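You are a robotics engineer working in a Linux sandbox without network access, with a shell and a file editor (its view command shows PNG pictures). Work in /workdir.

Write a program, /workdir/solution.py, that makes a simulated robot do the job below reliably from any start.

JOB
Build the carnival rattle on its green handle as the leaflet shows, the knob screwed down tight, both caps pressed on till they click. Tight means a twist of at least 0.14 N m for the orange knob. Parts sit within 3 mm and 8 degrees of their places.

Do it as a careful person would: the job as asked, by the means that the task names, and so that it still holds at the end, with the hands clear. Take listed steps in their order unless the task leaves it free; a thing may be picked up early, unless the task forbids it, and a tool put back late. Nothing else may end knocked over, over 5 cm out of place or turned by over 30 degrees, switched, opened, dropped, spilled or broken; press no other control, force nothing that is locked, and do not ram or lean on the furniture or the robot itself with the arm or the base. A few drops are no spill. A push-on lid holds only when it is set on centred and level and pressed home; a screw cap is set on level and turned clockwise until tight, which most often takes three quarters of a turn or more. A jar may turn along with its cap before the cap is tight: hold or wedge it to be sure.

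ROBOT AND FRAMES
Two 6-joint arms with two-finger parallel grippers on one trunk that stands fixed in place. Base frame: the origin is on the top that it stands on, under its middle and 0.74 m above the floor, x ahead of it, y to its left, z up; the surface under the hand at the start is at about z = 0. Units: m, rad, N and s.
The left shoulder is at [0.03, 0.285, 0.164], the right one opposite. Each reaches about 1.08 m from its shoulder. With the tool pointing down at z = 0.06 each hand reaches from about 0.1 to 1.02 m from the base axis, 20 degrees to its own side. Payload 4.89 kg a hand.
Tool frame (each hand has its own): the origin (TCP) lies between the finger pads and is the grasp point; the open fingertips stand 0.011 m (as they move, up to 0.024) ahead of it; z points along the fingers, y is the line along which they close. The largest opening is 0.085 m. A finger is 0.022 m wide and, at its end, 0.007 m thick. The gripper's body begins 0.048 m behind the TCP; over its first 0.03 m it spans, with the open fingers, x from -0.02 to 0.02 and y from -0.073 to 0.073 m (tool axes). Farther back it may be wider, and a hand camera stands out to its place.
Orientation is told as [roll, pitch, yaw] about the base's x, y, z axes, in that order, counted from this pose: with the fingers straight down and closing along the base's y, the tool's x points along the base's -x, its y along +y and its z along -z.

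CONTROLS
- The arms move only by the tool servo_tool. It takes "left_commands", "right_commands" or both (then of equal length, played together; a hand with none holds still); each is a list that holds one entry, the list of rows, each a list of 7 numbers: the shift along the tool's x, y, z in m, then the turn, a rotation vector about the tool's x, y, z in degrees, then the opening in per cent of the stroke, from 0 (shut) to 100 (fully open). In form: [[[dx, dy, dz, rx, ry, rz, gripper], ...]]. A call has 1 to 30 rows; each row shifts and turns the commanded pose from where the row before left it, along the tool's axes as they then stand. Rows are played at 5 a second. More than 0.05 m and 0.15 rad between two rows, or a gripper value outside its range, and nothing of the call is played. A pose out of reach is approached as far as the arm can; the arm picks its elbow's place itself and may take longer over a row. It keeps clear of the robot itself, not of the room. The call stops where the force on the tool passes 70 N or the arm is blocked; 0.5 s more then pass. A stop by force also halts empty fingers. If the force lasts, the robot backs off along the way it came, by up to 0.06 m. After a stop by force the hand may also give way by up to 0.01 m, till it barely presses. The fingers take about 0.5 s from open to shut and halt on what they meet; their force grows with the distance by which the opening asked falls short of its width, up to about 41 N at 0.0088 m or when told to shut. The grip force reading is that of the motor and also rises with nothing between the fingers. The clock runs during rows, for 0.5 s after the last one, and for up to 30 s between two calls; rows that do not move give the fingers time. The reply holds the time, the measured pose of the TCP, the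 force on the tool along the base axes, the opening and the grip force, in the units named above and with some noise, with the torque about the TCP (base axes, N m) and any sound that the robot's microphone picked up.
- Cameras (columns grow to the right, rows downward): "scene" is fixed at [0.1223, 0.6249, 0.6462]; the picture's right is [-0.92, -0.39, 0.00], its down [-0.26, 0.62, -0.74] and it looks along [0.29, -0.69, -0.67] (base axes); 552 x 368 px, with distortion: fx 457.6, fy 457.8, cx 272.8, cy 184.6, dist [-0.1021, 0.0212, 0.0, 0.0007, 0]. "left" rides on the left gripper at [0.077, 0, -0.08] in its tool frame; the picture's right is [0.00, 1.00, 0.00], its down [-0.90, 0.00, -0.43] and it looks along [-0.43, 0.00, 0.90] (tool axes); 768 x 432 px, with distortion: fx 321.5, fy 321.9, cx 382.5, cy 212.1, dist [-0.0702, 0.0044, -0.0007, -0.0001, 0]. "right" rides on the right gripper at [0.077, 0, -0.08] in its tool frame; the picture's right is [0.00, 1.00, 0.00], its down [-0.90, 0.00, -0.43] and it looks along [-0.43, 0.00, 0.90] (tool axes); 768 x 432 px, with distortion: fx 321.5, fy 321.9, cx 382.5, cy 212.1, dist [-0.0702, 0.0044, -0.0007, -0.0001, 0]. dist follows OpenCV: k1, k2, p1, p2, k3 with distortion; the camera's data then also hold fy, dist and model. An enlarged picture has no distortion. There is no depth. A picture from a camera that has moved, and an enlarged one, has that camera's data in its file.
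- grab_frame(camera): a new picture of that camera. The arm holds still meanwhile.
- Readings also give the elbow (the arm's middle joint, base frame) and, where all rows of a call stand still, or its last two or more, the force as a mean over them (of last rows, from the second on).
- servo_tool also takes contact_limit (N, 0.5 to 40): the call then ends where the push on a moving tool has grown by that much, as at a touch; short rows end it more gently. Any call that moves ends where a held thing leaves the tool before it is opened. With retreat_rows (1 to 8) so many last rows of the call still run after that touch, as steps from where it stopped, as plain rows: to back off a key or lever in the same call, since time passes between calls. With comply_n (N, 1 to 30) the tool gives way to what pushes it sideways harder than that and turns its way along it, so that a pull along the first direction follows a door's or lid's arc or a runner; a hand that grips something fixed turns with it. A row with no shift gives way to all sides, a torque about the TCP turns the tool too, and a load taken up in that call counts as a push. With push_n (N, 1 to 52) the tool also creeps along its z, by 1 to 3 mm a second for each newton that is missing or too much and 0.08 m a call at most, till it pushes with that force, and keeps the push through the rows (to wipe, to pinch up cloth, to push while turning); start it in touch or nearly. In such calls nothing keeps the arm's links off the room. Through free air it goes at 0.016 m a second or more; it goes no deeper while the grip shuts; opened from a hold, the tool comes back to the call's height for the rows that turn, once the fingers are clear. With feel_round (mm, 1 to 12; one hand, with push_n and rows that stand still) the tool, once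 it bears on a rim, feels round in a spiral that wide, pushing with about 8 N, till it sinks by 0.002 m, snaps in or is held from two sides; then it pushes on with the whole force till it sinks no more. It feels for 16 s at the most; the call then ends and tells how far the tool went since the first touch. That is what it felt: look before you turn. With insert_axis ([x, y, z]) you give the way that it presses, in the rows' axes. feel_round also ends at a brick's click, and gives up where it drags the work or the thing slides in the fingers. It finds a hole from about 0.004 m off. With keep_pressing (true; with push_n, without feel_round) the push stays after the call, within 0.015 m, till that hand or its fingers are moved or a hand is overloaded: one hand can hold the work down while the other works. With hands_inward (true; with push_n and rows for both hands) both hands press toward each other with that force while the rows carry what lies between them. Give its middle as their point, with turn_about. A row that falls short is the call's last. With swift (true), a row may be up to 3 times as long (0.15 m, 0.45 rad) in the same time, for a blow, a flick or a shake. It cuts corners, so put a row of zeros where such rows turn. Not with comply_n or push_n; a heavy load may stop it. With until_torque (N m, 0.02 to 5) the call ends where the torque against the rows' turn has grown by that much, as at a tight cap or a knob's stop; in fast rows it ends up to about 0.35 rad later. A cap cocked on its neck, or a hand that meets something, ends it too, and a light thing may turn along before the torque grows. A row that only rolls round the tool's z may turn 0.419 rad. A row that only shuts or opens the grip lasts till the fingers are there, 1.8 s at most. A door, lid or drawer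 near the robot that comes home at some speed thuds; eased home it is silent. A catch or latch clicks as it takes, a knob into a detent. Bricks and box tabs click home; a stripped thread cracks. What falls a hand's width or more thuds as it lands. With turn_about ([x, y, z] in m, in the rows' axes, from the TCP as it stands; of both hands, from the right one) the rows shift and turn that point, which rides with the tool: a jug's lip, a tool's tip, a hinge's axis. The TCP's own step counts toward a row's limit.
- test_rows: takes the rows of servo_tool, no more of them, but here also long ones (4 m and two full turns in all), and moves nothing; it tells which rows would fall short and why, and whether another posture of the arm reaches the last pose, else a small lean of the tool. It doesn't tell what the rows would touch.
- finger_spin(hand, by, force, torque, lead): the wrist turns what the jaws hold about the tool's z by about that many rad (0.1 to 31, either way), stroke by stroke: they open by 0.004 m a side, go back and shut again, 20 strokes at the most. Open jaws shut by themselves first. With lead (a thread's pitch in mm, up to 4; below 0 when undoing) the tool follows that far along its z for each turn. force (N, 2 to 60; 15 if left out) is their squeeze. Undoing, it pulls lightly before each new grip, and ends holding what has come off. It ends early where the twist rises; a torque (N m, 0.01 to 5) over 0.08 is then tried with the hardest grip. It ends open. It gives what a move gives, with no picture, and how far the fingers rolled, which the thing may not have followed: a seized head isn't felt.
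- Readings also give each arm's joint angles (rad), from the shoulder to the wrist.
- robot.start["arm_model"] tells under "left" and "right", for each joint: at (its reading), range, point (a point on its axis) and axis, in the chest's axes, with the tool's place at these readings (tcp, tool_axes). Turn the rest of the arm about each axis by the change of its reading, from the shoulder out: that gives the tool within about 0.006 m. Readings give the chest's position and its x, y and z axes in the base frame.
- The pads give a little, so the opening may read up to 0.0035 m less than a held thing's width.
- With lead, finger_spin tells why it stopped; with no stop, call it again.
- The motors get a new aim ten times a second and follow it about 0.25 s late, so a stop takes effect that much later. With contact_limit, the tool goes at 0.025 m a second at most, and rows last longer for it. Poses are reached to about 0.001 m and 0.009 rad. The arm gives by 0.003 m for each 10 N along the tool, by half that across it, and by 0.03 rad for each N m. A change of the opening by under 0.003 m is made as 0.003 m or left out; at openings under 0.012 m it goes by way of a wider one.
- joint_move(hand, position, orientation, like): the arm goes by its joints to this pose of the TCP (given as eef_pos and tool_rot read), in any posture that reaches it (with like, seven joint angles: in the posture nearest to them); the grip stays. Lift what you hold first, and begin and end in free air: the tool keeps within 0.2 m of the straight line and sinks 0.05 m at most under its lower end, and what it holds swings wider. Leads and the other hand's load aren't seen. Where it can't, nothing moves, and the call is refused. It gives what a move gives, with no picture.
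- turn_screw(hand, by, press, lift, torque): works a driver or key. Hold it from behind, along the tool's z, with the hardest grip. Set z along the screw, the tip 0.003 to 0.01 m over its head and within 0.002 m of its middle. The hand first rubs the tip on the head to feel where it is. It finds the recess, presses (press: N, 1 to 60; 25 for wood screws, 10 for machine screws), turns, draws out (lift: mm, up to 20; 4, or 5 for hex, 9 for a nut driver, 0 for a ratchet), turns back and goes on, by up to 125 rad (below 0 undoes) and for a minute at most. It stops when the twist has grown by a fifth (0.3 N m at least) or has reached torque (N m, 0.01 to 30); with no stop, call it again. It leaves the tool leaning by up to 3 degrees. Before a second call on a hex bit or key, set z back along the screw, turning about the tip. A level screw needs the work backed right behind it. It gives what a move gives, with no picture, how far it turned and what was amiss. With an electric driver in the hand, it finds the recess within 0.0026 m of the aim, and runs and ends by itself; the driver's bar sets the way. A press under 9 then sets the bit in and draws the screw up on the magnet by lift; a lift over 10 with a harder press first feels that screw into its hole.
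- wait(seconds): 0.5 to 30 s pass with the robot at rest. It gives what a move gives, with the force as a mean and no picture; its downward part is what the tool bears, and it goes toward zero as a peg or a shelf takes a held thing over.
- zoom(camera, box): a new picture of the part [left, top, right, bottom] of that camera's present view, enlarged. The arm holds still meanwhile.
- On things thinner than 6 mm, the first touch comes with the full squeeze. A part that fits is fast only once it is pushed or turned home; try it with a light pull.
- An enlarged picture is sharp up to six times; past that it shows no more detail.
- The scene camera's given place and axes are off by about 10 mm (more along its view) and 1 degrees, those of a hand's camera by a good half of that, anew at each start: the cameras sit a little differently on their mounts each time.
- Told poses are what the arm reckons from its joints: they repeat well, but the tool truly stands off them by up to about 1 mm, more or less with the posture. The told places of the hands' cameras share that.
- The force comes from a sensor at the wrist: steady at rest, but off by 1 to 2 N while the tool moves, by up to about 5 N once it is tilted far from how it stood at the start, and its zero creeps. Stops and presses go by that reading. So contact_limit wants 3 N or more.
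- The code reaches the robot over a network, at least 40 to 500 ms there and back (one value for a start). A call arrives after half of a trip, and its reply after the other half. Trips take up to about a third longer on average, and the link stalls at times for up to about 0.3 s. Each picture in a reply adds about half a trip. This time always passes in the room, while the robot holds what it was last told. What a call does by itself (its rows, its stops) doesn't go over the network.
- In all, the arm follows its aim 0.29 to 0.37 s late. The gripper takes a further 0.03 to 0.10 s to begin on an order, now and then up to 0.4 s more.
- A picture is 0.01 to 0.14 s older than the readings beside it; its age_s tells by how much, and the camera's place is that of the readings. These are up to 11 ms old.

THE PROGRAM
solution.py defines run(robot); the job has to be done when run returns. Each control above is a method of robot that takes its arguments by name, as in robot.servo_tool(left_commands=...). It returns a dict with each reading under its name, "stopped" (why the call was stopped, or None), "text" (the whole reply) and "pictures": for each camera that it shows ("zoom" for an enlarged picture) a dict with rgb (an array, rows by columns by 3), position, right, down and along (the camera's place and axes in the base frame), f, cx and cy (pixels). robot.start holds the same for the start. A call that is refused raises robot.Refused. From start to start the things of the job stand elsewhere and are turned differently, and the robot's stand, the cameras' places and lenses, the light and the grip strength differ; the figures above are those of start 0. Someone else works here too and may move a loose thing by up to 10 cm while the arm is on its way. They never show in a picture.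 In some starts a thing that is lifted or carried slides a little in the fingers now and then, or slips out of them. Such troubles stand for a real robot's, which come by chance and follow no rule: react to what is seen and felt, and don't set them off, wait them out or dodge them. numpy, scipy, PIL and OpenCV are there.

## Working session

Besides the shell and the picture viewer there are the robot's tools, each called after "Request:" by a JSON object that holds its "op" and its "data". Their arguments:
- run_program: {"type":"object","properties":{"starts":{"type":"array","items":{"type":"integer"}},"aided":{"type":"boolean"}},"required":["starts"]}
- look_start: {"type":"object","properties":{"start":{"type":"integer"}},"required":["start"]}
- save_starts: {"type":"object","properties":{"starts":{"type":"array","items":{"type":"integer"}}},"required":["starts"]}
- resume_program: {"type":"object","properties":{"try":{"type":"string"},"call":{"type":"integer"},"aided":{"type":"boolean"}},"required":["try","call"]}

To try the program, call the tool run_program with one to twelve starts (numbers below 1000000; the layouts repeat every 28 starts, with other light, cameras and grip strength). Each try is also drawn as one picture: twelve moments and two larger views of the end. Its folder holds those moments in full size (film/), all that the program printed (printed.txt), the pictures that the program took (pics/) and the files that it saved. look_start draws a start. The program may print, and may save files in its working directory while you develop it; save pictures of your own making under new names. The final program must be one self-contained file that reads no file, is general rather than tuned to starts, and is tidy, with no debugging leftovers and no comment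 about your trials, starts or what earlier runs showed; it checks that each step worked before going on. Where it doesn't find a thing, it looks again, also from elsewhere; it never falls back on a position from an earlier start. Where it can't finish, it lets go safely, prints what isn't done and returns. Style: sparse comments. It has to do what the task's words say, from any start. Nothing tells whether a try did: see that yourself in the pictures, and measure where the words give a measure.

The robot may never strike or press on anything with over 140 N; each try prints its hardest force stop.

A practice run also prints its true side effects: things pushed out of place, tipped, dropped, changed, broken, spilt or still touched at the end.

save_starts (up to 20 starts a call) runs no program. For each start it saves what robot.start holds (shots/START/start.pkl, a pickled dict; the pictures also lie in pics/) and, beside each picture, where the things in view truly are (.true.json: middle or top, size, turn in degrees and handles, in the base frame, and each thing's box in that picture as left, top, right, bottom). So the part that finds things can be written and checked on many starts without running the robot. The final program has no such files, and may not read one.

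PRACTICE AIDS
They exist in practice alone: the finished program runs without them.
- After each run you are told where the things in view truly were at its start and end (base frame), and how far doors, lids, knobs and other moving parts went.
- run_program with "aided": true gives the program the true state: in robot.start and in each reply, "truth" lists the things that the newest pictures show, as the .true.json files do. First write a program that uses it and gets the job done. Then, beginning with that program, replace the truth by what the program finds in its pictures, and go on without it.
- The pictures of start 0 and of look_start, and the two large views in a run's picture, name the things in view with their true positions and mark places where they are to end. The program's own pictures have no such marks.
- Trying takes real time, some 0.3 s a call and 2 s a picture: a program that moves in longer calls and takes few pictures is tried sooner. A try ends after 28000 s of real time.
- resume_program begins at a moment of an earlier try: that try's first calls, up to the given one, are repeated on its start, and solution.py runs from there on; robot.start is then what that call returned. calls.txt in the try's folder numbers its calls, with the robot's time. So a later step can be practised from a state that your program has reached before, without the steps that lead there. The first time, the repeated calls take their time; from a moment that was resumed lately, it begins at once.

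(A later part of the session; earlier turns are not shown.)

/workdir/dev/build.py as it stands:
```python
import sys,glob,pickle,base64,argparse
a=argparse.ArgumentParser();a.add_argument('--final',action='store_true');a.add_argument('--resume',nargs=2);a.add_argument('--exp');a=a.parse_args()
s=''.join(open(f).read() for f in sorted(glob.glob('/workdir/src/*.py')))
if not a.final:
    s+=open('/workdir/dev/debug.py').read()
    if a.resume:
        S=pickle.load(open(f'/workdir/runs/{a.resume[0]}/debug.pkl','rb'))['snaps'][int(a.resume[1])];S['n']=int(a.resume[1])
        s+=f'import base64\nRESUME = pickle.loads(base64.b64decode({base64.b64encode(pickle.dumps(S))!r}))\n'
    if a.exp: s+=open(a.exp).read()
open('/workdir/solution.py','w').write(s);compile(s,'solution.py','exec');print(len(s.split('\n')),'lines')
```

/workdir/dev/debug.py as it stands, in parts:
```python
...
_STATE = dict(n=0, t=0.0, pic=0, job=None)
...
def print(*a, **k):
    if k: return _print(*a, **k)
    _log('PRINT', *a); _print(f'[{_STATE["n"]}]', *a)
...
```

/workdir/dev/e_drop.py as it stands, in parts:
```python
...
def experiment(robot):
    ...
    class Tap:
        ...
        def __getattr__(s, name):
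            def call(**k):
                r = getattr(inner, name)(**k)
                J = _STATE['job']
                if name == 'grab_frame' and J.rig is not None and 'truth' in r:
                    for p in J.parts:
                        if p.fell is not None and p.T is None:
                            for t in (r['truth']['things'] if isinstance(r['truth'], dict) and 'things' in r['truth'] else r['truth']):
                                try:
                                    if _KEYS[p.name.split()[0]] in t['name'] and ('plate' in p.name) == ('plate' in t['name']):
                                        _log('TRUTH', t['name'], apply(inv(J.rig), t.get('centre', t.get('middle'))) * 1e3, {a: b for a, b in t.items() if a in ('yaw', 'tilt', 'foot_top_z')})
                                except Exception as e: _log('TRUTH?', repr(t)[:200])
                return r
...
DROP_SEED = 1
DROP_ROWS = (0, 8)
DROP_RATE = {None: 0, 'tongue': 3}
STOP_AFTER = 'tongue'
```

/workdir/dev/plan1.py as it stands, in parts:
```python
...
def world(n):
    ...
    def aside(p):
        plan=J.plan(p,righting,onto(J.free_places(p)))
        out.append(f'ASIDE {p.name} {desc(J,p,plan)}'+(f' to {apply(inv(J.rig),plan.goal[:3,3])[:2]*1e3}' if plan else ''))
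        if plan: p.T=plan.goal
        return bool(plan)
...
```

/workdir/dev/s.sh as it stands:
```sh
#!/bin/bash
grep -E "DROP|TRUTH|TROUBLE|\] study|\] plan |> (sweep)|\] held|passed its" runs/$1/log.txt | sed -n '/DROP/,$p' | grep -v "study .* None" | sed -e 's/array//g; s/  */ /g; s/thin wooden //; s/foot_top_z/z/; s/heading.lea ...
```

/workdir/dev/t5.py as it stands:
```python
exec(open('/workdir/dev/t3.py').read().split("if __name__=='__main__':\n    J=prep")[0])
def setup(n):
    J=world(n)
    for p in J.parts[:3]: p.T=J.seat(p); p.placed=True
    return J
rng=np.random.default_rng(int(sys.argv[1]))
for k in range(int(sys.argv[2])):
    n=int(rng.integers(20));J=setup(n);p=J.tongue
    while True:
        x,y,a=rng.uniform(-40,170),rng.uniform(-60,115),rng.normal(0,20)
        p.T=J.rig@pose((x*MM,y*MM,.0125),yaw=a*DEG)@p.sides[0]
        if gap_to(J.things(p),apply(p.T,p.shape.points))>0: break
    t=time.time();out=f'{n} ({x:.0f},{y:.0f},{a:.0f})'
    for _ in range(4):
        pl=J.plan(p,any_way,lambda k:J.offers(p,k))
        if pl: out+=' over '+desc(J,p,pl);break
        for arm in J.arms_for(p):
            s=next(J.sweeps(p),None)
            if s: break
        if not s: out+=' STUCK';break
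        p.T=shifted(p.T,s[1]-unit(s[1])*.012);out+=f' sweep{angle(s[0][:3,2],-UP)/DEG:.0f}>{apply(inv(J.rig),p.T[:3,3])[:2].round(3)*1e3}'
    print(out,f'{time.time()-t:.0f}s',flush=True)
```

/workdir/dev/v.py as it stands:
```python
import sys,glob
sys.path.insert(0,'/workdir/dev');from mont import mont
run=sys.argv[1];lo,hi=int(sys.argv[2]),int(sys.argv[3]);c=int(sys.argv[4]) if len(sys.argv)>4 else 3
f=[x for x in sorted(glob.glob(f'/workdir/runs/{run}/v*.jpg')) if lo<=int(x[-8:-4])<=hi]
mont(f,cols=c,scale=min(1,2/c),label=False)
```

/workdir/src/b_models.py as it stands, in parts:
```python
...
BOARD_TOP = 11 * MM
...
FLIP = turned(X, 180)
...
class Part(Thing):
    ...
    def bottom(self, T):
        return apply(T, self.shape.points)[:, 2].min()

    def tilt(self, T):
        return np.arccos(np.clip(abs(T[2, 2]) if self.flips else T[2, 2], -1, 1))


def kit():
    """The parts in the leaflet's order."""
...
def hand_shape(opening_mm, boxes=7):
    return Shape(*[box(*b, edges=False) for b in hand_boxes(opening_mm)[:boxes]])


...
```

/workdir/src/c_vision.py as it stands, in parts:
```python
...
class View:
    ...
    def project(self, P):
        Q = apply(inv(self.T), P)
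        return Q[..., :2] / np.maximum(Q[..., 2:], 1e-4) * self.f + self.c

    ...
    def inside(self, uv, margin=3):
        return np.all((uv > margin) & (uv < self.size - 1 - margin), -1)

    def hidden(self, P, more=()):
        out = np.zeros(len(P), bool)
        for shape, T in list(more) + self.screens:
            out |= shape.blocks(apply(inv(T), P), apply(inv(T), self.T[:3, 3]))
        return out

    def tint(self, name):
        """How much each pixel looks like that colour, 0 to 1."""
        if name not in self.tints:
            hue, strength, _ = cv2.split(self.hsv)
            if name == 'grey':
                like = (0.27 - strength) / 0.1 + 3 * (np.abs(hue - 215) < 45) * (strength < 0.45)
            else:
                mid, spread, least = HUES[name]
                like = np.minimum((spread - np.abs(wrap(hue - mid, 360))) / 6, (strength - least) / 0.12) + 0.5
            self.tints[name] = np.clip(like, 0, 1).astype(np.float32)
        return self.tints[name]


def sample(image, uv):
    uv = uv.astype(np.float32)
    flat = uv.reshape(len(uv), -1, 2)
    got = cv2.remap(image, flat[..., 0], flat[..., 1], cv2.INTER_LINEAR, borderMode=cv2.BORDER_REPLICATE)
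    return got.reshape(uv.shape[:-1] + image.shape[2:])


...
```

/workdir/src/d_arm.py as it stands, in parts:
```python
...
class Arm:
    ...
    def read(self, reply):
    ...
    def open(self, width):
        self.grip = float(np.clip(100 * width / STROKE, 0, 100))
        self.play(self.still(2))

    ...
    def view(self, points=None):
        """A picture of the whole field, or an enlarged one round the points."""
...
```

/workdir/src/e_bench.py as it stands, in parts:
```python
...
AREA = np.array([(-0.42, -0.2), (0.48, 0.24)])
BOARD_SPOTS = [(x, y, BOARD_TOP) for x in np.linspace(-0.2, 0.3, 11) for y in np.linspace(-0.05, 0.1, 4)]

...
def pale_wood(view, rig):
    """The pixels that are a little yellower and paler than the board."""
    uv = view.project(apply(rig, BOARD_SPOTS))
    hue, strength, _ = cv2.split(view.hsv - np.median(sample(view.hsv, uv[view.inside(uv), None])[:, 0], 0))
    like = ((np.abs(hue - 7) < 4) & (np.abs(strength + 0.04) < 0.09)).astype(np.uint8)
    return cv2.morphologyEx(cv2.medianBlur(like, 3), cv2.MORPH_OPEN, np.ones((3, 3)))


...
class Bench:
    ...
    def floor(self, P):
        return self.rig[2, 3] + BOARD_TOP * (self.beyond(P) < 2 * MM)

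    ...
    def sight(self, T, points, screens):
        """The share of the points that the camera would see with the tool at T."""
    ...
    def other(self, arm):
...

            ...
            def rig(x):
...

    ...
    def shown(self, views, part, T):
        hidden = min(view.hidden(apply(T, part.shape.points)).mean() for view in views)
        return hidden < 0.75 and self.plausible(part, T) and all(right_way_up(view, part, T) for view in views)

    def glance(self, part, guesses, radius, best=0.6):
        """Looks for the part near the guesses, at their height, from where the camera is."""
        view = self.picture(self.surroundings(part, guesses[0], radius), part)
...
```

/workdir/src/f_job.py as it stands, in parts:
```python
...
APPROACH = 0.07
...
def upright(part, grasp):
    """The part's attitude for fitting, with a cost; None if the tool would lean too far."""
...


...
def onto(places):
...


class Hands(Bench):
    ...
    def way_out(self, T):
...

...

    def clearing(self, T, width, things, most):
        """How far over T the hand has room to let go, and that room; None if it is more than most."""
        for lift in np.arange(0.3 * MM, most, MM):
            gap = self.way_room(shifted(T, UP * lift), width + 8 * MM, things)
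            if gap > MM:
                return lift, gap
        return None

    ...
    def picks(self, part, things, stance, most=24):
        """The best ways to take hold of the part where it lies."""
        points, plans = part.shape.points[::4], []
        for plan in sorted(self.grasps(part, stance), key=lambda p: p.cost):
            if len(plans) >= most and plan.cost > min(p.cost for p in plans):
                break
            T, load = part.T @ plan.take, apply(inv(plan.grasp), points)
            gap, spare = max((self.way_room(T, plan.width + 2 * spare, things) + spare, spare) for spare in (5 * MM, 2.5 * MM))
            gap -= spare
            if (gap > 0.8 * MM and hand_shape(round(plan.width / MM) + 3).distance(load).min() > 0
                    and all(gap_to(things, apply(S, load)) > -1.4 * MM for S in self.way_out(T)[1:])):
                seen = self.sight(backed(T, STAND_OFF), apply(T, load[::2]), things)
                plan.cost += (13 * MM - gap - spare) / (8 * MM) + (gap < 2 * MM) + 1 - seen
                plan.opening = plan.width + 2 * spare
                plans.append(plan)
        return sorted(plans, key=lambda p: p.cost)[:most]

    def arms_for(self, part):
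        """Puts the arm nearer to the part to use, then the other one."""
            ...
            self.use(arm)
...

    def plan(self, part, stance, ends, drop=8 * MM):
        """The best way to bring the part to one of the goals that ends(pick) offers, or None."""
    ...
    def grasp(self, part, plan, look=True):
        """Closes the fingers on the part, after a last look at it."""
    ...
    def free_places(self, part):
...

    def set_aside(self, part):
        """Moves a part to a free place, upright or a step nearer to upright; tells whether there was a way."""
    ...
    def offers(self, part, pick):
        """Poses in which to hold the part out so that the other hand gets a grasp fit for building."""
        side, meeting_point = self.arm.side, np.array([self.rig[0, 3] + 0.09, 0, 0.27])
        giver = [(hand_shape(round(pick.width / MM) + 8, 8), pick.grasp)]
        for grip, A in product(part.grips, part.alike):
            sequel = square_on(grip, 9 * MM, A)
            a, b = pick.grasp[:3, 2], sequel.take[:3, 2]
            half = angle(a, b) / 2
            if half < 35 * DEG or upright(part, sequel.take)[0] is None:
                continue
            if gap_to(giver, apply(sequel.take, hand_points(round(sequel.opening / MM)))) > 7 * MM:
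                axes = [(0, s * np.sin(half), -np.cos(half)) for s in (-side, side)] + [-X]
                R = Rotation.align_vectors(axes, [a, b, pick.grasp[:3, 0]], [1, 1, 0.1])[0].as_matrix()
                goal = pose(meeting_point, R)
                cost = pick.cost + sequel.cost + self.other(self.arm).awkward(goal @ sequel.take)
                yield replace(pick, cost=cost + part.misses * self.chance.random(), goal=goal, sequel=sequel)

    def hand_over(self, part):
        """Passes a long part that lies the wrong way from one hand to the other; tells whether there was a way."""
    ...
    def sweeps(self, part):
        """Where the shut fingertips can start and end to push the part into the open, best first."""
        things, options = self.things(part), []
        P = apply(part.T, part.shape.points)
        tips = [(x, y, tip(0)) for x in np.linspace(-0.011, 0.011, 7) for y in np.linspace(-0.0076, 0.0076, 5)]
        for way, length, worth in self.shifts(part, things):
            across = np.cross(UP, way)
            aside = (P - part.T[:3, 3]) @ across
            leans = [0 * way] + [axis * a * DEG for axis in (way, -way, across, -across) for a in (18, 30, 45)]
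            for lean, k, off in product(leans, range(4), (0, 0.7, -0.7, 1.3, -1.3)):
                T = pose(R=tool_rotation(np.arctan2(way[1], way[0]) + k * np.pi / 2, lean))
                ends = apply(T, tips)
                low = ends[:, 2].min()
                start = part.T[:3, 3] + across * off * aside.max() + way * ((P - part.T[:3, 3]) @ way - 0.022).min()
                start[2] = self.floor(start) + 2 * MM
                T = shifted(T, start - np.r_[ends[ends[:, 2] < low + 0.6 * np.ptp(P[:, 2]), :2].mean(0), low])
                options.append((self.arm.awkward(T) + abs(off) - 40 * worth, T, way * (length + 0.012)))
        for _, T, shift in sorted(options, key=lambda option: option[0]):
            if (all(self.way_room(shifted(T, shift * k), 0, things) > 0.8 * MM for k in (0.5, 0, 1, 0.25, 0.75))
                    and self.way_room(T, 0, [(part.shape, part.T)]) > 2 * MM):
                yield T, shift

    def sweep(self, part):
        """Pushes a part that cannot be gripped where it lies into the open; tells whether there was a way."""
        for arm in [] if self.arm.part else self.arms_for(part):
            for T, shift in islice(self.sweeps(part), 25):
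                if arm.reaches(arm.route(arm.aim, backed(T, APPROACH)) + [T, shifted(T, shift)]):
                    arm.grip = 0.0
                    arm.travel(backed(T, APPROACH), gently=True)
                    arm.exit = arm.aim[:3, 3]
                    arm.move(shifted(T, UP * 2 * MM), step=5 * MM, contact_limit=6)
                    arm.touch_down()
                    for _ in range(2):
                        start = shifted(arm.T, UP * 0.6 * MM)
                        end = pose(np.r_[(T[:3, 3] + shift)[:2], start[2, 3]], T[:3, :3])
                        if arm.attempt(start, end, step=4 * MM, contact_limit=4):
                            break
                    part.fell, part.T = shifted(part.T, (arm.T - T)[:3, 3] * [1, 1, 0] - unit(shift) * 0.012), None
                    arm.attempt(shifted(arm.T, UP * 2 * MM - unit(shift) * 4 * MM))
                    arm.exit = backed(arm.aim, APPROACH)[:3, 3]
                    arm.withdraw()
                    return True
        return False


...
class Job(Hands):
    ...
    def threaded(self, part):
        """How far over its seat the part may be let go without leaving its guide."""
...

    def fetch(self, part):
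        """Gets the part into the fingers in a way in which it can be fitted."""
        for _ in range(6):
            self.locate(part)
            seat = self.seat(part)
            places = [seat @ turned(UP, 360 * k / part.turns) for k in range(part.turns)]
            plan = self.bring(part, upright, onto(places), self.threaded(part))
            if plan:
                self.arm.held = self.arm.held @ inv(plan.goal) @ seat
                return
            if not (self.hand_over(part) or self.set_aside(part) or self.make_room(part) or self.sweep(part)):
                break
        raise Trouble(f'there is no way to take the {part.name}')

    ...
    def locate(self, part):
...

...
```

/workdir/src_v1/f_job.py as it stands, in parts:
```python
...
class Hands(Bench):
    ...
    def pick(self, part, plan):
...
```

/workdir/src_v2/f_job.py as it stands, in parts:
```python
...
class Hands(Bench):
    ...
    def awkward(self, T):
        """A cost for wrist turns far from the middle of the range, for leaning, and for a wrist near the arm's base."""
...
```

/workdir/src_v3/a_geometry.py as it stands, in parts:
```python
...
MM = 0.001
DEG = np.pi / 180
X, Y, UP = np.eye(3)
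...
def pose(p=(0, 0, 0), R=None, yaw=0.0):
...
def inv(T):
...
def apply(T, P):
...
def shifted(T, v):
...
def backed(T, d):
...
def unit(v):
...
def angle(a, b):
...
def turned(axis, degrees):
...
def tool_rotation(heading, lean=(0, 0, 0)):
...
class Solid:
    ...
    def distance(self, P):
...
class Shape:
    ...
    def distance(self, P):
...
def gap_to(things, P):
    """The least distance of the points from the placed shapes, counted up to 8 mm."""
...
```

```bash
cd /workdir && python3 - <<'EOF'
import sys; sys.path.insert(0,'dev'); from sub import sub
sub('src/e_bench.py',
("BOARD_SPOTS = [(x, y, BOARD_TOP) for x in np.linspace(-0.2, 0.3, 11) for y in np.linspace(-0.05, 0.1, 4)]",
 "BOARD_SPOTS = [(x, y, BOARD_TOP) for x in np.linspace(-0.2, 0.3, 26) for y in np.linspace(-0.05, 0.1, 9)]"),
('''    uv = view.project(apply(rig, BOARD_SPOTS))
    hue, strength, _ = cv2.split(view.hsv - np.median(sample(view.hsv, uv[view.inside(uv), None])[:, 0], 0))
    like = ((np.abs(hue - 7) < 4) & (np.abs(strength + 0.04) < 0.09)).astype(np.uint8)
    return cv2.morphologyEx(cv2.medianBlur(like, 3), cv2.MORPH_OPEN, np.ones((3, 3)))
''','''    board = view.colours(apply(rig, BOARD_SPOTS))
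    hue, strength, _ = cv2.split(view.hsv - np.median(board, 0)) if len(board) else cv2.split(0 * view.hsv)
    like = ((np.abs(hue - 7) < 4) & (np.abs(strength + 0.04) < 0.09)).astype(np.uint8)
    return cv2.morphologyEx(cv2.medianBlur(like, 3), cv2.MORPH_OPEN, np.ones((3, 3)))


def looks_wooden(view, rig, T):
    """Whether the tongue, if it lay at T, would show a little yellower than the board."""
    core = [(x, 0, z) for x in np.linspace(-0.052, 0.052, 20) for z in (-0.007, 0, 0.007)]
    board, own = view.colours(apply(rig, BOARD_SPOTS)), view.colours(apply(T, core))
    return len(board) < 5 or np.sum(np.abs(own[:, 0] - np.median(board[:, 0]) - 8.5) < 6) > 15
'''),
('''        hidden = min(view.hidden(apply(T, part.shape.points)).mean() for view in views)
''','''        hidden = min(view.hidden(apply(T, part.shape.points)).mean() for view in views)
        if part is self.tongue and all(np.linalg.norm((T - self.rig @ S)[:3, 3]) > 8 * MM for S in (part.home, part.seat)):
            if not any(looks_wooden(view, self.rig, T) for view in views):
                return False
'''))
sub('src/c_vision.py',
('''    def tint(self, name):
''','''    def colours(self, P):
        """Hue, saturation and value at those of the points that are in sight."""
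        uv = self.project(P)
        u, v = uv[self.inside(uv) & ~self.hidden(P)].astype(int).T
        return self.hsv[v, u]

    def tint(self, name):
'''))
sub('src/f_job.py',
('''            if (gap > 0.8 * MM and hand_shape(round(plan.width / MM) + 3).distance(load).min() > 0
                    and all(gap_to(things, apply(S, load)) > -1.4 * MM for S in self.way_out(T)[1:])):
''','''            if (gap > 0.8 * MM and hand_shape(round(plan.width / MM) + 3).distance(load).min() > 0
                    and self.comes_free(T, load, things)):
'''),
('''    def clearing(self, T, width, things, most):
''','''    def comes_free(self, T, load, things):
        """Whether a load (points in the tool frame) passes everything on the way out from T."""
        out = backed(T, APPROACH)
        way = [backed(T, d) for d in np.arange(0.012, APPROACH, 3 * MM)]
        way += [shifted(out, UP * d) for d in np.arange(0, 0.09, 3 * MM)]
        return gap_to(things, np.vstack([apply(S, load) for S in way])) > -1.4 * MM

    def clearing(self, T, width, things, most):
'''),
('''            if half < 35 * DEG or upright(part, sequel.take)[0] is None:
                continue
''','''            fit = upright(part, sequel.take)[0] is not None
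            if not 35 * DEG < half < 57 * DEG or not (fit or b[2] < a[2] - 0.4):
                continue
'''),
("cost = pick.cost + sequel.cost + self.other","cost = pick.cost + sequel.cost + 3 * (not fit) + self.other"),
("so that the other hand gets a grasp fit for building.","so that the other hand gets a grasp fit, or nearer to fit, for building."),
("if not (self.hand_over(part) or self.set_aside(part) or","if not (self.set_aside(part) or self.hand_over(part) or"),
("            for lean, k, off in product(leans, range(4), (0, 0.7, -0.7, 1.3, -1.3)):",
 "            for lean, k, off in product(leans, range(4), (0, 0.7, -0.7, 1.3, -1.3)[:5 if aside.max() < 0.015 else 3]):"),
("        for arm in [] if self.arm.part else self.arms_for(part):\n            for T, shift in islice",
 "        if self.arm.part or part.bottom(part.T) > self.floor(part.T[:3, 3]) + 8 * MM:\n            return False\n        for arm in self.arms_for(part):\n            for T, shift in islice"),
("        for _ in range(6):\n            self.locate(part)","        for _ in range(8):\n            self.locate(part)"),
)
EOF
cat > dev/t7.py <<'EOF'
exec(open('/workdir/dev/t3.py').read().split("if __name__=='__main__':\n    J=prep")[0])
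def chain(J,p,label):
    t=time.time();out=label
    for _ in range(6):
        seat=J.seat(p);pl=J.plan(p,upright,onto([seat@turned(UP,360*k/p.turns) for k in range(p.turns)]),J.threaded(p))
        if pl: out+=' FIT';break
        pl=J.plan(p,righting,onto(J.free_places(p)))
        if pl: out+=f' aside(c{pl.cost:.1f} tilt{p.tilt(pl.goal)/DEG:.0f})';p.T=pl.goal;J.arm.part=None;continue
        pl=p.long and J.plan(p,any_way,lambda k:J.offers(p,k))
        if pl:
            out+=f' over(c{pl.cost:.1f} {pl.grasp[0,3]*1e3:.0f}>{pl.sequel.take[0,3]*1e3:.0f} z{pl.sequel.take[2,2]:.0f})'
            J.arm.part=None;J.arm=J.other(J.arm);J.arm.part,J.arm.held,J.arm.width,p.T=p,inv(pl.sequel.grasp),pl.sequel.width,None;continue
        if J.arm.part: out+=' HELD-STUCK';break
        for arm in J.arms_for(p):
            s=next(J.sweeps(p),None)
            if s: break
        if not s: out+=' STUCK';break
        p.T=shifted(p.T,s[1]-unit(s[1])*.012);out+=f' sweep{angle(s[0][:3,2],-UP)/DEG:.0f}>{apply(inv(J.rig),p.T[:3,3])[:2].round(3)*1e3}'
    J.arm.part=None
    print(out,f'{time.time()-t:.0f}s',flush=True)
def setup(n,k):
    J=world(n)
    for p in J.parts[:k]: p.T=J.seat(p); p.placed=True
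    return J,J.parts[k]
def lay(J,p,S,x,y,a):
    p.T=J.rig@shifted(pose((x*MM,y*MM,0),yaw=a*DEG)@S,UP*(.011-p.bottom(S)))
if __name__=='__main__':
  if sys.argv[1]=='a':
    for x,y,a in [(78.4,23.3,81),(84,40,23),(75.5,36,0),(18,94,69),(100,-35,0)]:
        J,p=setup(9,3)
        for q in J.parts[6:]: q.T=None
        lay(J,p,p.sides[0],x,y,a);chain(J,p,f'tongue {x,y,a}')
    for x,y,a in [(100,-35,0),(40,32,0),(91,84,97)]:
        J,p=setup(9,3);lay(J,p,pose(),x,y,a);chain(J,p,f'tongue edge {x,y,a}')
  else:
    for k,S in enumerate([pose(),FLIP,turned(X,90)]):
      for x,y,a in [(200,20,80),(70,65,5),(60,-48,0)]:
        J,p=setup(9,4)
        for q in J.parts[6:]: q.T=None
        lay(J,p,S,x,y,a);chain(J,p,f'checked {k} {x,y,a}')
    for k,S in enumerate([pose()]+kit()[0].sides[:2]):
      for x,y,a in [(-120,50,20),(60,65,5)]:
        J,p=setup(9,0)
        for q in J.parts[1:3]+J.parts[6:]: q.T=None
        lay(J,p,S,x,y,a);chain(J,p,f'blue {k} {x,y,a}')
EOF
(timeout 550 python3 dev/t7.py a > /tmp/a.txt 2>&1 &  timeout 550 python3 dev/t7.py b > /tmp/b.txt 2>&1; wait; cat /tmp/a.txt /tmp/b.txt)
```

```text
tongue (78.4, 23.3, 81) sweep30>[ 78. -47.] over(c2.7 -57>-13 z1) FIT 9s
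tongue (84, 40, 23) STUCK 5s
tongue (75.5, 36, 0) sweep30>[206.  36.] over(c3.3 46>-13 z-1) FIT 6s
tongue (18, 94, 69) over(c8.1 -20>30 z1) FIT 1s
tongue (100, -35, 0) sweep45>[260. -35.] over(c3.0 -46>13 z-1) FIT 6s
tongue edge (100, -35, 0) aside(c5.0 tilt0) FIT 11s
tongue edge (40, 32, 0) STUCK 25s
tongue edge (91, 84, 97) FIT 2s
checked 0 (200, 20, 80) FIT 2s
checked 0 (70, 65, 5) aside(c5.0 tilt0) FIT 7s
checked 0 (60, -48, 0) sweep18>[220. -48.] FIT 13s
checked 1 (200, 20, 80) over(c5.7 6>-55 z-0) over(c1.6 -55>0 z-1) FIT 2s
checked 1 (70, 65, 5) over(c9.4 67>-35 z-0) over(c1.8 -35>15 z-1) FIT 3s
checked 1 (60, -48, 0) sweep18>[220. -48.] over(c5.3 -0>-55 z-0) over(c1.6 -55>0 z-1) FIT 8s
checked 2 (200, 20, 80) over(c2.2 55>0 z-1) FIT 2s
checked 2 (70, 65, 5) over(c3.0 65>0 z-1) FIT 3s
checked 2 (60, -48, 0) over(c4.7 73>0 z-1) FIT 2s
blue 0 (-120, 50, 20) FIT 1s
blue 0 (60, 65, 5) FIT 1s
blue 1 (-120, 50, 20) over(c4.7 0>55 z-0) over(c1.6 55>0 z-1) FIT 1s
blue 1 (60, 65, 5) over(c4.7 0>55 z-0) over(c1.6 55>0 z-1) FIT 1s
blue 2 (-120, 50, 20) over(c1.3 -35>15 z-1) FIT 2s
blue 2 (60, 65, 5) over(c3.3 -31>35 z-1) aside(c0.1 tilt0) FIT 4s
```

```bash
cd /workdir && python3 - <<'EOF'
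import sys; sys.path.insert(0,'dev'); from sub import sub
s=open('src/f_job.py').read()
a=s.index("            aside = (P - part.T[:3, 3]) @ across");b=s.index("        for _, T, shift in sorted(options")
s=s[:a]+'''            aside, ahead = (P - part.T[:3, 3]) @ across, (P - part.T[:3, 3]) @ way
            leans = [0 * way] + [axis * a * DEG for axis in (way, -way, across, -across) for a in (18, 30, 45)]
            for off in (0, *np.outer([1, -1], (0.7 * aside.max(), aside.max() + 3 * MM * (aside.max() < 0.015))).ravel()):
                start = part.T[:3, 3] + across * off + way * (ahead[np.abs(aside - off) < 0.014].min() - 0.018)
                start[2] = self.floor(start) + 2 * MM
                for lean, k in product(leans, range(4)):
                    T = pose(R=tool_rotation(np.arctan2(way[1], way[0]) + k * np.pi / 2, lean))
                    ends = apply(T, tips)
                    low = ends[:, 2].min()
                    T = shifted(T, start - np.r_[ends[ends[:, 2] < low + 0.6 * np.ptp(P[:, 2]), :2].mean(0), low])
                    options.append((self.arm.awkward(T) + abs(off) / aside.max() - 40 * worth, T, way * (length + 0.012)))
'''+s[b:]
open('src/f_job.py','w').write(s)
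EOF
(timeout 550 python3 dev/t7.py a > /tmp/a.txt 2>&1 &  timeout 550 python3 dev/t5.py 3 14 > /tmp/b.txt 2>&1; wait; cat /tmp/a.txt /tmp/b.txt)
```

```text
tongue (78.4, 23.3, 81) sweep18>[ 68. -15.] sweep30>[ 40. -44.] over(c2.7 -57>-13 z-1) FIT 14s
tongue (84, 40, 23) STUCK 8s
tongue (75.5, 36, 0) sweep30>[  5. 107.] over(c3.0 -46>13 z-1) FIT 6s
tongue (18, 94, 69) over(c8.1 -20>30 z1) FIT 1s
tongue (100, -35, 0) sweep45>[260. -35.] over(c3.0 -46>13 z-1) FIT 6s
tongue edge (100, -35, 0) aside(c5.0 tilt0) FIT 11s
tongue edge (40, 32, 0) sweep30>[80. 32.] sweep30>[40. 32.] sweep30>[80. 32.] sweep30>[40. 32.] sweep30>[80. 32.] sweep30>[40. 32.] 113s
tongue edge (91, 84, 97) FIT 3s
16 (10,80,-11) over l-101/0>0/45 c3.3 b1.4 2s
1 (21,-60,31) over l-59/0>-180/45 c3.3 b1.4 2s
18 (26,96,11) over r101/0>0/45 c3.3 b1.4 3s
5 (118,39,15) sweep18>[83. 59.] sweep30>[122.  49.] over r105/0>0/45 c3.8 b1.4 6s
9 (38,-45,7) sweep45>[-88. -79.] over l-83/0>0/45 c3.2 b1.4 6s
4 (61,-44,-7) sweep45>[-99. -44.] over l-97/0>0/45 c3.3 b1.4 6s
1 (108,-45,13) sweep30>[268. -45.] over r103/0>0/45 c3.1 b1.4 6s
18 (157,-38,7) over r97/0>0/45 c6.8 b1.4 1s
16 (73,94,-16) over l-106/0>-180/45 c3.6 b1.4 3s
13 (157,34,-3) sweep30>[317.  34.] over r87/10>-0/45 c2.0 b7.0 4s
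4 (104,38,8) STUCK 1s
1 (61,-55,12) sweep18>[221. -55.] over r102/0>0/45 c3.3 b1.4 6s
9 (-12,-40,7) over l-83/0>0/45 c4.3 b1.4 1s
17 (-12,49,-3) over l-93/0>-180/45 c3.3 b1.4 2s
```

```bash
cd /workdir && python3 - <<'EOF'
import sys; sys.path.insert(0,'dev'); from sub import sub
sub('dev/e_drop.py',
("                J = _STATE['job']\n","                J = _STATE['job']\n                if _STATE['t'] > 2600 or time.process_time() > 700: raise Enough\n"),
("DROP_RATE = {None: 0, 'tongue': 3}\nSTOP_AFTER = 'tongue'","DROP_RATE = {None: 0.55, 'tongue': 0}\nSTOP_AFTER = None"),
("DROP_ROWS = (0, 8)","DROP_ROWS = (2, 14)"))
EOF
python3 dev/build.py --exp dev/e_drop.py
```

```text
1903 lines
```

Request:
{"op": "run_program", "data": {"starts": [28,31,34,37], "aided": true}}

```text
start 28: the program ran to its end; ended at 991 s after 478 calls; force stops 0; side effects: none; picture: runs/028_start28/film.png
truly, at the start (base frame, m): blue side plate middle [0.368, 0.122, 0.04], turned -90.0 degrees; yellow cog middle [0.288, -0.091, 0.023], turned -177.0 degrees; purple slotted block middle [0.269, 0.228, 0.023], turned -84.0 degrees; thin wooden tongue middle [0.368, -0.07, 0.026], turned -90.0 degrees; red checked side plate middle [0.368, -0.258, 0.022], turned -90.0 degrees; white washer middle [0.298, -0.205, 0.021], turned -90.0 degrees; orange knob middle [0.319, -0.248, 0.02], turned 16.0 degrees; pink cap middle [0.347, 0.002, 0.017], turned 171.0 degrees; rattle leaflet middle [0.549, 0.009, 0.133], turned -92.0 degrees; rattle handle middle [0.238, -0.015, 0.082], turned -90.0 degrees
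truly, at the end (base frame, m): blue side plate middle [0.239, -0.073, 0.117], turned -90.0 degrees; yellow cog middle [0.238, -0.015, 0.114], turned 179.0 degrees; purple slotted block middle [0.239, -0.133, 0.114], turned -90.0 degrees; thin wooden tongue middle [0.239, -0.085, 0.113], turned -90.0 degrees; red checked side plate middle [0.239, -0.073, 0.129], turned -89.0 degrees; white washer middle [0.238, -0.015, 0.134], turned 129.0 degrees; orange knob middle [0.238, -0.015, 0.147], turned -1.0 degrees; pink cap middle [0.228, -0.134, 0.139], turned -123.0 degrees; pink cap middle [0.249, -0.134, 0.139], turned 41.0 degrees; teal painting t-shirt middle [0.52, -0.564, 0.036], its own corners (two of the hem, then the upper outer ends) [[0.599, -0.56, 0.005], [0.527, -0.568, 0.005], [0.471, -0.466, 0.005], [0.575, -0.641, 0.005]], the middle of its top edge [0.436, -0.541, 0.009], 20% lying open; shirt basket middle [0.523, -0.555, 0.045], turned 90.0 degrees; folded teal t-shirt middle [0.263, -0.605, 0.031], turned -89.0 degrees; folded teal t-shirt middle [0.273, -0.601, 0.01], turned -91.0 degrees
[80] Trying again: the cog slipped out of the fingers
dropped cog at call 113 z 213
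[114] Trying again: the cog slipped out of the fingers
dropped block at call 178 z 174
[179] Trying again: the block slipped out of the fingers
dropped washer at call 271 z 209
[272] Trying again: the washer slipped out of the fingers
dropped second cap at call 378 z 212
[379] Trying again: the second cap slipped out of the fingers
[478] end 991 s, cpu 93

start 31: the program ran to its end; ended at 1917 s after 1776 calls; force stops 0; side effects: none; picture: runs/028_start31/film.png
truly, at the start (base frame, m): blue side plate middle [0.418, 0.122, 0.04], turned -90.0 degrees; yellow cog middle [0.29, 0.094, 0.023], turned -89.0 degrees; purple slotted block middle [0.348, 0.183, 0.023], turned 108.0 degrees; thin wooden tongue middle [0.418, -0.07, 0.026], turned -90.0 degrees; red checked side plate middle [0.418, -0.258, 0.022], turned -90.0 degrees; white washer middle [0.348, -0.205, 0.021], turned -90.0 degrees; orange knob middle [0.279, -0.104, 0.02], turned -10.0 degrees; pink cap middle [0.259, 0.045, 0.017], turned -109.0 degrees; pink cap middle [0.379, -0.027, 0.017], turned -173.0 degrees; rattle leaflet middle [0.603, -0.056, 0.133], turned -86.0 degrees; rattle handle middle [0.288, -0.015, 0.082], turned -90.0 degrees; rattle work board middle [0.343, -0.07, 0.05], turned -90.0 degrees; teal painting t-shirt middle [0.57, -0.564, 0.036], its own corners (two of the hem, then the upper outer ends) [[0.649, -0.56, 0.005], [0.577, -0.568, 0.005], [0.521, -0.466, 0.005], [0.625, -0.641, 0.005]], the middle of its top edge [0.486, -0.541, 0.009], 20% lying open; shirt basket middle [0.573, -0.555, 0.045], turned 90.0 degrees
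truly, at the end (base frame, m): blue side plate middle [0.289, -0.073, 0.117], turned -90.0 degrees; yellow cog middle [0.288, -0.015, 0.114], turned -90.0 degrees; purple slotted block middle [0.289, -0.133, 0.114], turned -90.0 degrees; thin wooden tongue middle [0.289, -0.084, 0.113], turned -90.0 degrees; red checked side plate middle [0.289, -0.073, 0.129], turned -89.0 degrees; white washer middle [0.288, -0.015, 0.134], turned -46.0 degrees; orange knob middle [0.288, -0.015, 0.147], turned -59.0 degrees; pink cap middle [0.278, -0.135, 0.139], turned -65.0 degrees; pink cap middle [0.299, -0.135, 0.139], turned 59.0 degrees; folded teal t-shirt middle [0.315, -0.606, 0.031], turned -87.0 degrees; folded teal t-shirt middle [0.325, -0.601, 0.01], turned -90.0 degrees; teal painting t-shirt middle [0.57, -0.564, 0.036], its own corners (two of the hem, then the upper outer ends) [[0.649, -0.56, 0.005], [0.577, -0.568, 0.005], [0.521, -0.466, 0.005], [0.625, -0.641, 0.005]], the middle of its top edge [0.486, -0.541, 0.009], 20% lying open; shirt basket middle [0.573, -0.555, 0.045], turned 90.0 degrees; red tape gun middle [0.187, -0.836, 0.029], turned 10.0 degrees
dropped blue plate at call 72 z 208
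[73] Trying again: the blue plate slipped out of the fingers
[491] Trying again: there is no way to take the blue plate
[1492] Trying again: the right arm could not get there
dropped cog at call 1549 z 197
[1550] Trying again: the cog slipped out of the fingers
dropped washer at call 1666 z 177
[1667] Trying again: the washer slipped out of the fingers
[1776] end 1917 s, cpu 259

start 34: the program ran to its end; ended at 1674 s after 847 calls; force stops 0; side effects: ra handle tipped; picture: runs/028_start34/film.png
truly, at the start (base frame, m): blue side plate middle [0.318, 0.122, 0.04], turned -90.0 degrees; purple slotted block middle [0.187, 0.2, 0.023], turned 68.0 degrees; thin wooden tongue middle [0.318, -0.07, 0.026], turned -90.0 degrees; red checked side plate middle [0.318, -0.258, 0.022], turned -90.0 degrees; white washer middle [0.248, -0.205, 0.021], turned -90.0 degrees; orange knob middle [0.154, -0.272, 0.02], turned 106.0 degrees; pink cap middle [0.286, -0.1, 0.017], turned -166.0 degrees; rattle leaflet middle [0.509, -0.159, 0.133], turned -83.0 degrees; teal painting t-shirt middle [0.47, -0.564, 0.036], its own corners (two of the hem, then the upper outer ends) [[0.549, -0.56, 0.005], [0.477, -0.568, 0.005], [0.421, -0.466, 0.005], [0.525, -0.641, 0.005]], the middle of its top edge [0.386, -0.541, 0.009], 20% lying open; shirt basket middle [0.473, -0.555, 0.045], turned 90.0 degrees; rattle handle middle [0.188, -0.015, 0.082], turned -90.0 degrees
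truly, at the end (base frame, m): blue side plate middle [0.149, -0.27, 0.03], turned -10.0 degrees; yellow cog middle [0.092, -0.258, 0.03], turned -10.0 degrees; purple slotted block middle [0.209, -0.278, 0.03], turned -10.0 degrees; thin wooden tongue middle [0.163, -0.269, 0.028], turned -9.0 degrees; red checked side plate middle [0.147, -0.282, 0.03], turned -10.0 degrees; orange knob middle [0.087, -0.289, 0.031], turned 170.0 degrees; pink cap middle [0.206, -0.302, 0.041], turned 170.0 degrees; pink cap middle [0.155, -0.046, 0.017], turned 18.0 degrees; rattle leaflet middle [0.509, -0.159, 0.133], turned -83.0 degrees; rattle work board middle [0.224, -0.044, 0.05], turned -92.0 degrees; rattle handle middle [0.097, -0.226, 0.029], turned -10.0 degrees
dropped cog at call 78 z 182
[79] Trying again: the cog slipped out of the fingers
dropped block at call 105 z 214
[106] Trying again: the block slipped out of the fingers
dropped checked plate at call 188 z 173
[189] Trying again: the checked plate slipped out of the fingers
[233] Trying again: the checked plate slipped out of the fingers
dropped second cap at call 382 z 212
[383] Trying again: the second cap slipped out of the fingers
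[392] Trying again: there is no way to take the second cap
[408] Trying again: the place for the second cap is not seen as it should be
[413] Trying again: the right arm did not arrive: stopped in row 13 (right hand): the force on the tool changed by as much as was asked; the commanded pose now lies on the row's line, as far along as the tool got
[416] Trying again: the second cap slipped out of the fingers
[506] Trying again: the second cap was not found
[596] Trying again: the second cap was not found
[688] Trying again: the second cap was not found
[778] Trying again: the second cap was not found
[847] end 1670 s, cpu 701

start 37: the program ran to its end; ended at 1075 s after 286 calls; force stops 0; side effects: none; picture: runs/028_start37/film.png
truly, at the start (base frame, m): blue side plate middle [0.418, 0.172, 0.04], turned -90.0 degrees; yellow cog middle [0.268, -0.022, 0.023], turned -46.0 degrees; purple slotted block middle [0.331, 0.243, 0.023], turned 159.0 degrees; thin wooden tongue middle [0.418, -0.02, 0.026], turned -90.0 degrees; red checked side plate middle [0.418, -0.208, 0.022], turned -90.0 degrees; white washer middle [0.348, -0.155, 0.021], turned -90.0 degrees; orange knob middle [0.339, -0.015, 0.02], turned 139.0 degrees; pink cap middle [0.365, -0.124, 0.017], turned 166.0 degrees; pink cap middle [0.393, -0.035, 0.017], turned -147.0 degrees; rattle leaflet middle [0.616, -0.093, 0.133], turned -90.0 degrees; rattle work board middle [0.343, -0.02, 0.05], turned -90.0 degrees; rattle handle middle [0.288, 0.035, 0.082], turned -90.0 degrees
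truly, at the end (base frame, m): blue side plate middle [0.288, -0.023, 0.117], turned -90.0 degrees; yellow cog middle [0.295, -0.009, 0.023], turned -48.0 degrees; purple slotted block middle [0.331, 0.243, 0.023], turned 159.0 degrees; thin wooden tongue middle [0.418, -0.02, 0.026], turned -90.0 degrees; red checked side plate middle [0.418, -0.208, 0.022], turned -90.0 degrees; white washer middle [0.348, -0.155, 0.021], turned -90.0 degrees; orange knob middle [0.336, 0.145, 0.02], turned 90.0 degrees; pink cap middle [0.365, -0.124, 0.017], turned 166.0 degrees; pink cap middle [0.393, -0.035, 0.017], turned -147.0 degrees; folded teal t-shirt middle [0.313, -0.555, 0.031], turned -89.0 degrees; folded teal t-shirt middle [0.323, -0.551, 0.01], turned -91.0 degrees; teal painting t-shirt middle [0.57, -0.514, 0.036], its own corners (two of the hem, then the upper outer ends) [[0.649, -0.51, 0.005], [0.577, -0.518, 0.005], [0.521, -0.416, 0.005], [0.625, -0.591, 0.005]], the middle of its top edge [0.486, -0.491, 0.009], 20% lying open; red tape gun middle [0.187, -0.786, 0.029], turned 10.0 degrees; shirt basket middle [0.573, -0.505, 0.045], turned 90.0 degrees
[42] Trying again: the cog is no longer where it was
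[111] Trying again: there is no way to take the cog
[124] Trying again: there is no way to take the cog
[137] Trying again: there is no way to take the cog
[152] Trying again: there is no way to take the cog
[165] Trying again: there is no way to take the cog
[178] Trying again: there is no way to take the cog
[191] Trying again: there is no way to take the cog
[206] Trying again: there is no way to take the cog
[219] Trying again: there is no way to take the cog
[232] Trying again: there is no way to take the cog
[245] Trying again: there is no way to take the cog
[260] Trying again: there is no way to take the cog
[273] Trying again: there is no way to take the cog
[286] end 1053 s, cpu 705
```

```bash
cd /workdir; grep -E "^\[[0-9]+ [0-9]+s\] (> |>> |TROUBLE|plan|study|glance (cog|knob))" runs/028_start37/log.txt | awk '{n=substr($1,2)+0; if(n>=36 && n<=112) print}' | sed -e 's/array//g; s/  */ /g' | cut -c1-120 | head -50; python3 dev/v.py 028_start37 42 50 4
```

```text
[37 52s] >> set_aside:cog
[38 52s] plan left cost 1.51 heading/lean [(90, 6), (-45, 6)] tilt 0 bite 18.7 open 10
[42 74s] glance cog None
[42 74s] TROUBLE the cog is no longer where it was
[45 79s] > clear_site:cog
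[45 79s] >> scan
[52 82s] glance cog (([44.06, 8.16, 23.12]), ([ 0.1, -0. , 132.2]), 0)
[53 82s] glance knob (([49.67, 51.81, 19.86]), ([ 0. , -0. , 109.2]), 0)
[56 82s] >> set_aside:cog
[57 98s] > clear_site:block
[57 98s] > clear_site:washer
[57 98s] > clear_site:knob
[57 98s] > clear_site:first cap
[57 98s] > clear_site:second cap
[57 98s] > fit:blue plate
[57 98s] >> plan:blue plate
[59 108s] plan left cost 0.23 heading/lean [(-90, 0), (-90, 0)] tilt 0 bite 9.5 open 10
[59 108s] >> grasp:blue plate
[69 132s] >> set_on:blue plate
[81 153s] >> confirm:blue plate
[85 159s] study blue plate (([58.35, -0.34, 98.91]), ([ 0.3, -0.1, -0. ]), 0)
[85 159s] > fit:cog
[85 159s] >> plan:cog
[86 168s] >> set_aside:cog
[87 176s] >> hand_over:cog
[87 176s] >> set_aside:knob
[88 176s] plan left cost 0.61 heading/lean [(4, 14), (-45, 14)] tilt 0 bite 10.4 open 10
[92 196s] glance knob (([50.07, 51.48, 19.86]), ([ 0.1, -0.1, 109.2]), 0)
[108 228s] >> plan:cog
[109 235s] >> set_aside:cog
[110 244s] >> hand_over:cog
[110 244s] >> sweep:cog
[111 270s] TROUBLE there is no way to take the cog
[111 270s] > fit:cog
[111 270s] >> scan
```

View /tmp/m.png

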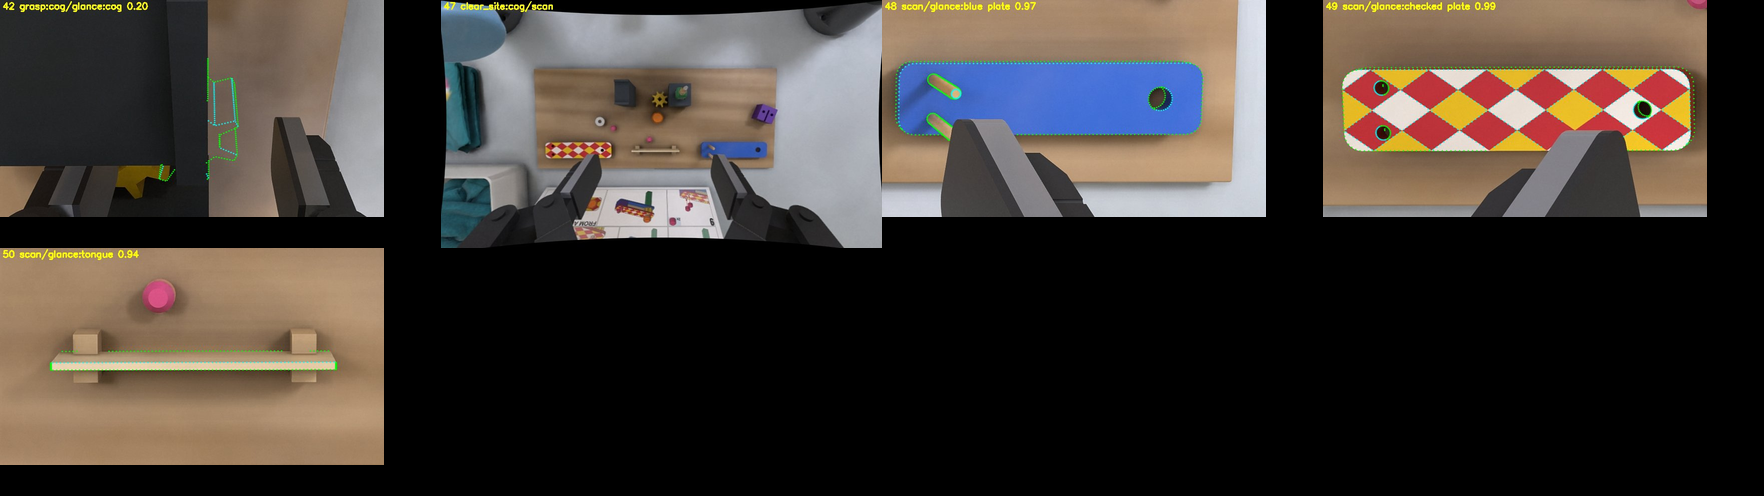

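```bash
cd /workdir && for f in runs/0{19,20,22,23,24,25,26,27,28}_*/log.txt; do grep -m1 -n "TROUBLE.*no longer" $f | while IFS=: read n rest; do p=$(echo "$rest" | sed -e 's/.*TROUBLE the //; s/ is no.*//'); a=$(head -$n $f | grep -E "\] (glance|study) $p \(" | tail -1 | sed -e 's/.*(array(\[//; s/\].*//; s/ //g'); b=$(tail -n +$n $f | grep -m1 -E "\] (glance|study) $p \(" | sed -e 's/.*(array(\[//; s/\].*//; s/ //g'); g=$(head -$n $f | grep -c "grasp:[a-z ]*$"); echo "$(basename $(dirname $f)) ${rest%%]*} $p grasp#$g $a -> $b"; done; done; echo; dev/s.sh 028_start34 120 | grep -v "TRUTH pink\|held" | sed -n '9,40p'
```

```text
019_start4 [292 679s second cap grasp#11 79.86,-3.37,17.05 -> 309.45,-26.05,17.07
020_start11 [123 234s block grasp#4 -185.25,28.03,23.68 -> -109.02,-26.59,23.49
020_start13 [42 69s knob grasp#1 68.21,-15.14,19.97 -> 36.64,40.66,19.99
020_start8 [220 435s knob grasp#8 184.41,2.36,19.9 -> 254.44,5.89,19.91
022_start15 [256 550s first cap grasp#10 237.85,-20.42,17.03 -> 182.24,22.07,17.04
022_start17 [45 90s second cap grasp#1 41.69,44.16,17.03 -> 89.91,81.17,17.03
022_start21 [146 339s block grasp#5 -192.42,65.33,23.4 -> -174.78,1.98,23.52
023_start2 [296 645s second cap grasp#11 175.62,-77.78,6.03 -> 175.58,-77.19,6.
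023_start24 [182 259s cog grasp#4 -16.12,78.24,23.38 -> -86.,86.15,22.84
023_start26 [95 163s block grasp#3 -212.94,41.64,23.75 -> -206.95,-19.03,23.58
023_start27 [117 234s cog grasp#4 179.78,-18.71,23.73 -> 221.43,16.75,23.96
024_start27 [214 450s knob grasp#8 96.81,47.01,19.93 -> 119.81,111.11,19.97
025_start7 [514 1050s tongue grasp#14 74.32,1.33,127.3 -> 70.12,-0.1,119.17
026_start11 [128 250s block grasp#4 -184.67,27.39,23.51 -> -90.7,2.9,23.8
026_start12 [95 175s block grasp#3 -219.3,-4.21,23.63 -> -134.18,-17.98,23.77
027_start12 [188 388s tongue grasp#5 -79.8,-58.98,12.59 -> -102.41,-59.41,12.69
027_start13 [85 185s second cap grasp#3 156.21,40.33,17.06 -> 143.45,-28.87,17.05
027_start9 [512 948s tongue grasp#15 53.91,147.25,23.23 -> 
028_start37 [42 74s cog grasp#1 56.86,-19.38,23.12 -> 44.06,8.16,23.12

[118 178s] study block (([-182.35, 17.19, 23.04]), ([ -0.1, -0.1, 132.6]), 0)
[119 178s] plan left cost 0.36  [(43, 0), (-90, 0)] tilt 0 bite 16.0 open 10
[144 232s] study block (([117.17, 1.18, 114.73]), ([ 0.3, -0.2, -0.2]), 0)
[146 238s] plan right cost 0.64  [(90, 0), (91, 0)] tilt 0 bite 16.0 open 10
[172 282s] study tongue (([ 70.17, 1.17, 113.61]), ([-0.3, 0.3, 0.7]), 0)
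[173 282s] plan right cost 0.17  [(90, 0), (90, 0)] tilt 0 bite 9.5 open 10
[188 309s] DROP checked plate [ 57.21 0.41 172.29]
[189 311s] TROUBLE the checked plate slipped out of the fingers
[192 315s] TRUTH red checked side plate [60.33 72.01 13.59] {'yaw': -95.0, 'tilt': 180, 'z': [0.011, 0.017]}
[201 319s] study checked plate (([59.05, 71.91, 14.03]), ([179.8, -7. , -0. ]), 180)
[206 330s] plan right cost 10.85  [(86, 55), (180, 45)] tilt 114 bite 3.0 open 10
[232 396s] plan left cost 1.29  [(0, 45)] tilt 45 bite 1000.0 open -6
[233 399s] TROUBLE the checked plate slipped out of the fingers
[235 402s] TRUTH red checked side plate [-20.67 56.03 13.59] {'yaw': 119.0, 'tilt': 0, 'z': [0.011, 0.017]}
[244 413s] study checked plate (([-20.12, 55.87, 14.21]), ([ 0.2, 0.1, -150.7]), 0)
[258 424s] plan right cost 4.79  [(-61, 21), (90, 21)] tilt 0 bite 2.4 open 10
[283 474s] study checked plate (([ 57.95, 0.59, 129.13]), ([-0.2, -0.1, 0.7]), 0)
[284 474s] plan right cost 1.81  [(0, 0), (45, 0)] tilt 0 bite 4.0 open 10
[305 509s] study washer (([ -0.53, 0.27, 134.7 ]), ([-0.3, 0.1, -0.1]), 0)
[306 509s] plan right cost 1.37  [(61, 21), (45, 21)] tilt 0 bite 9.4 open 10
[330 549s] study knob (([ -0.26, -0.13, 149.27]), ([-0.1, -0. , -0.4]), 0)
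[342 653s] plan left cost 0.45  [(-45, 0), (-15, 0)] tilt 0 bite 7.0 open 10
[364 690s] study first cap (([120.1 , 11.19, 139.96]), ([-0.5, -0.2, 1. ]), 1)
[371 707s] plan right cost 0.82  [(150, 0), (0, 0)] tilt 0 bite 7.0 open 10
[382 736s] DROP second cap [109.52 42.9 211.49]
[383 737s] TROUBLE the second cap slipped out of the fingers
[389 743s] study second cap (([120.22, 11.34, 138.08]), ([-1. , -0.5, 97.1]), 1)
[392 839s] >> sweep:second cap
[392 839s] TROUBLE there is no way to take the second cap
[398 877s] study second cap (([120.32, 11.65, 139.24]), ([ 0.7, 0.3, 90. ]), 1)
[400 883s] plan right cost 1.76  [(30, 1), (0, 0)] tilt 0 bite 7.0 open 10
[408 918s] TROUBLE the place for the second cap is not seen as it should be
```

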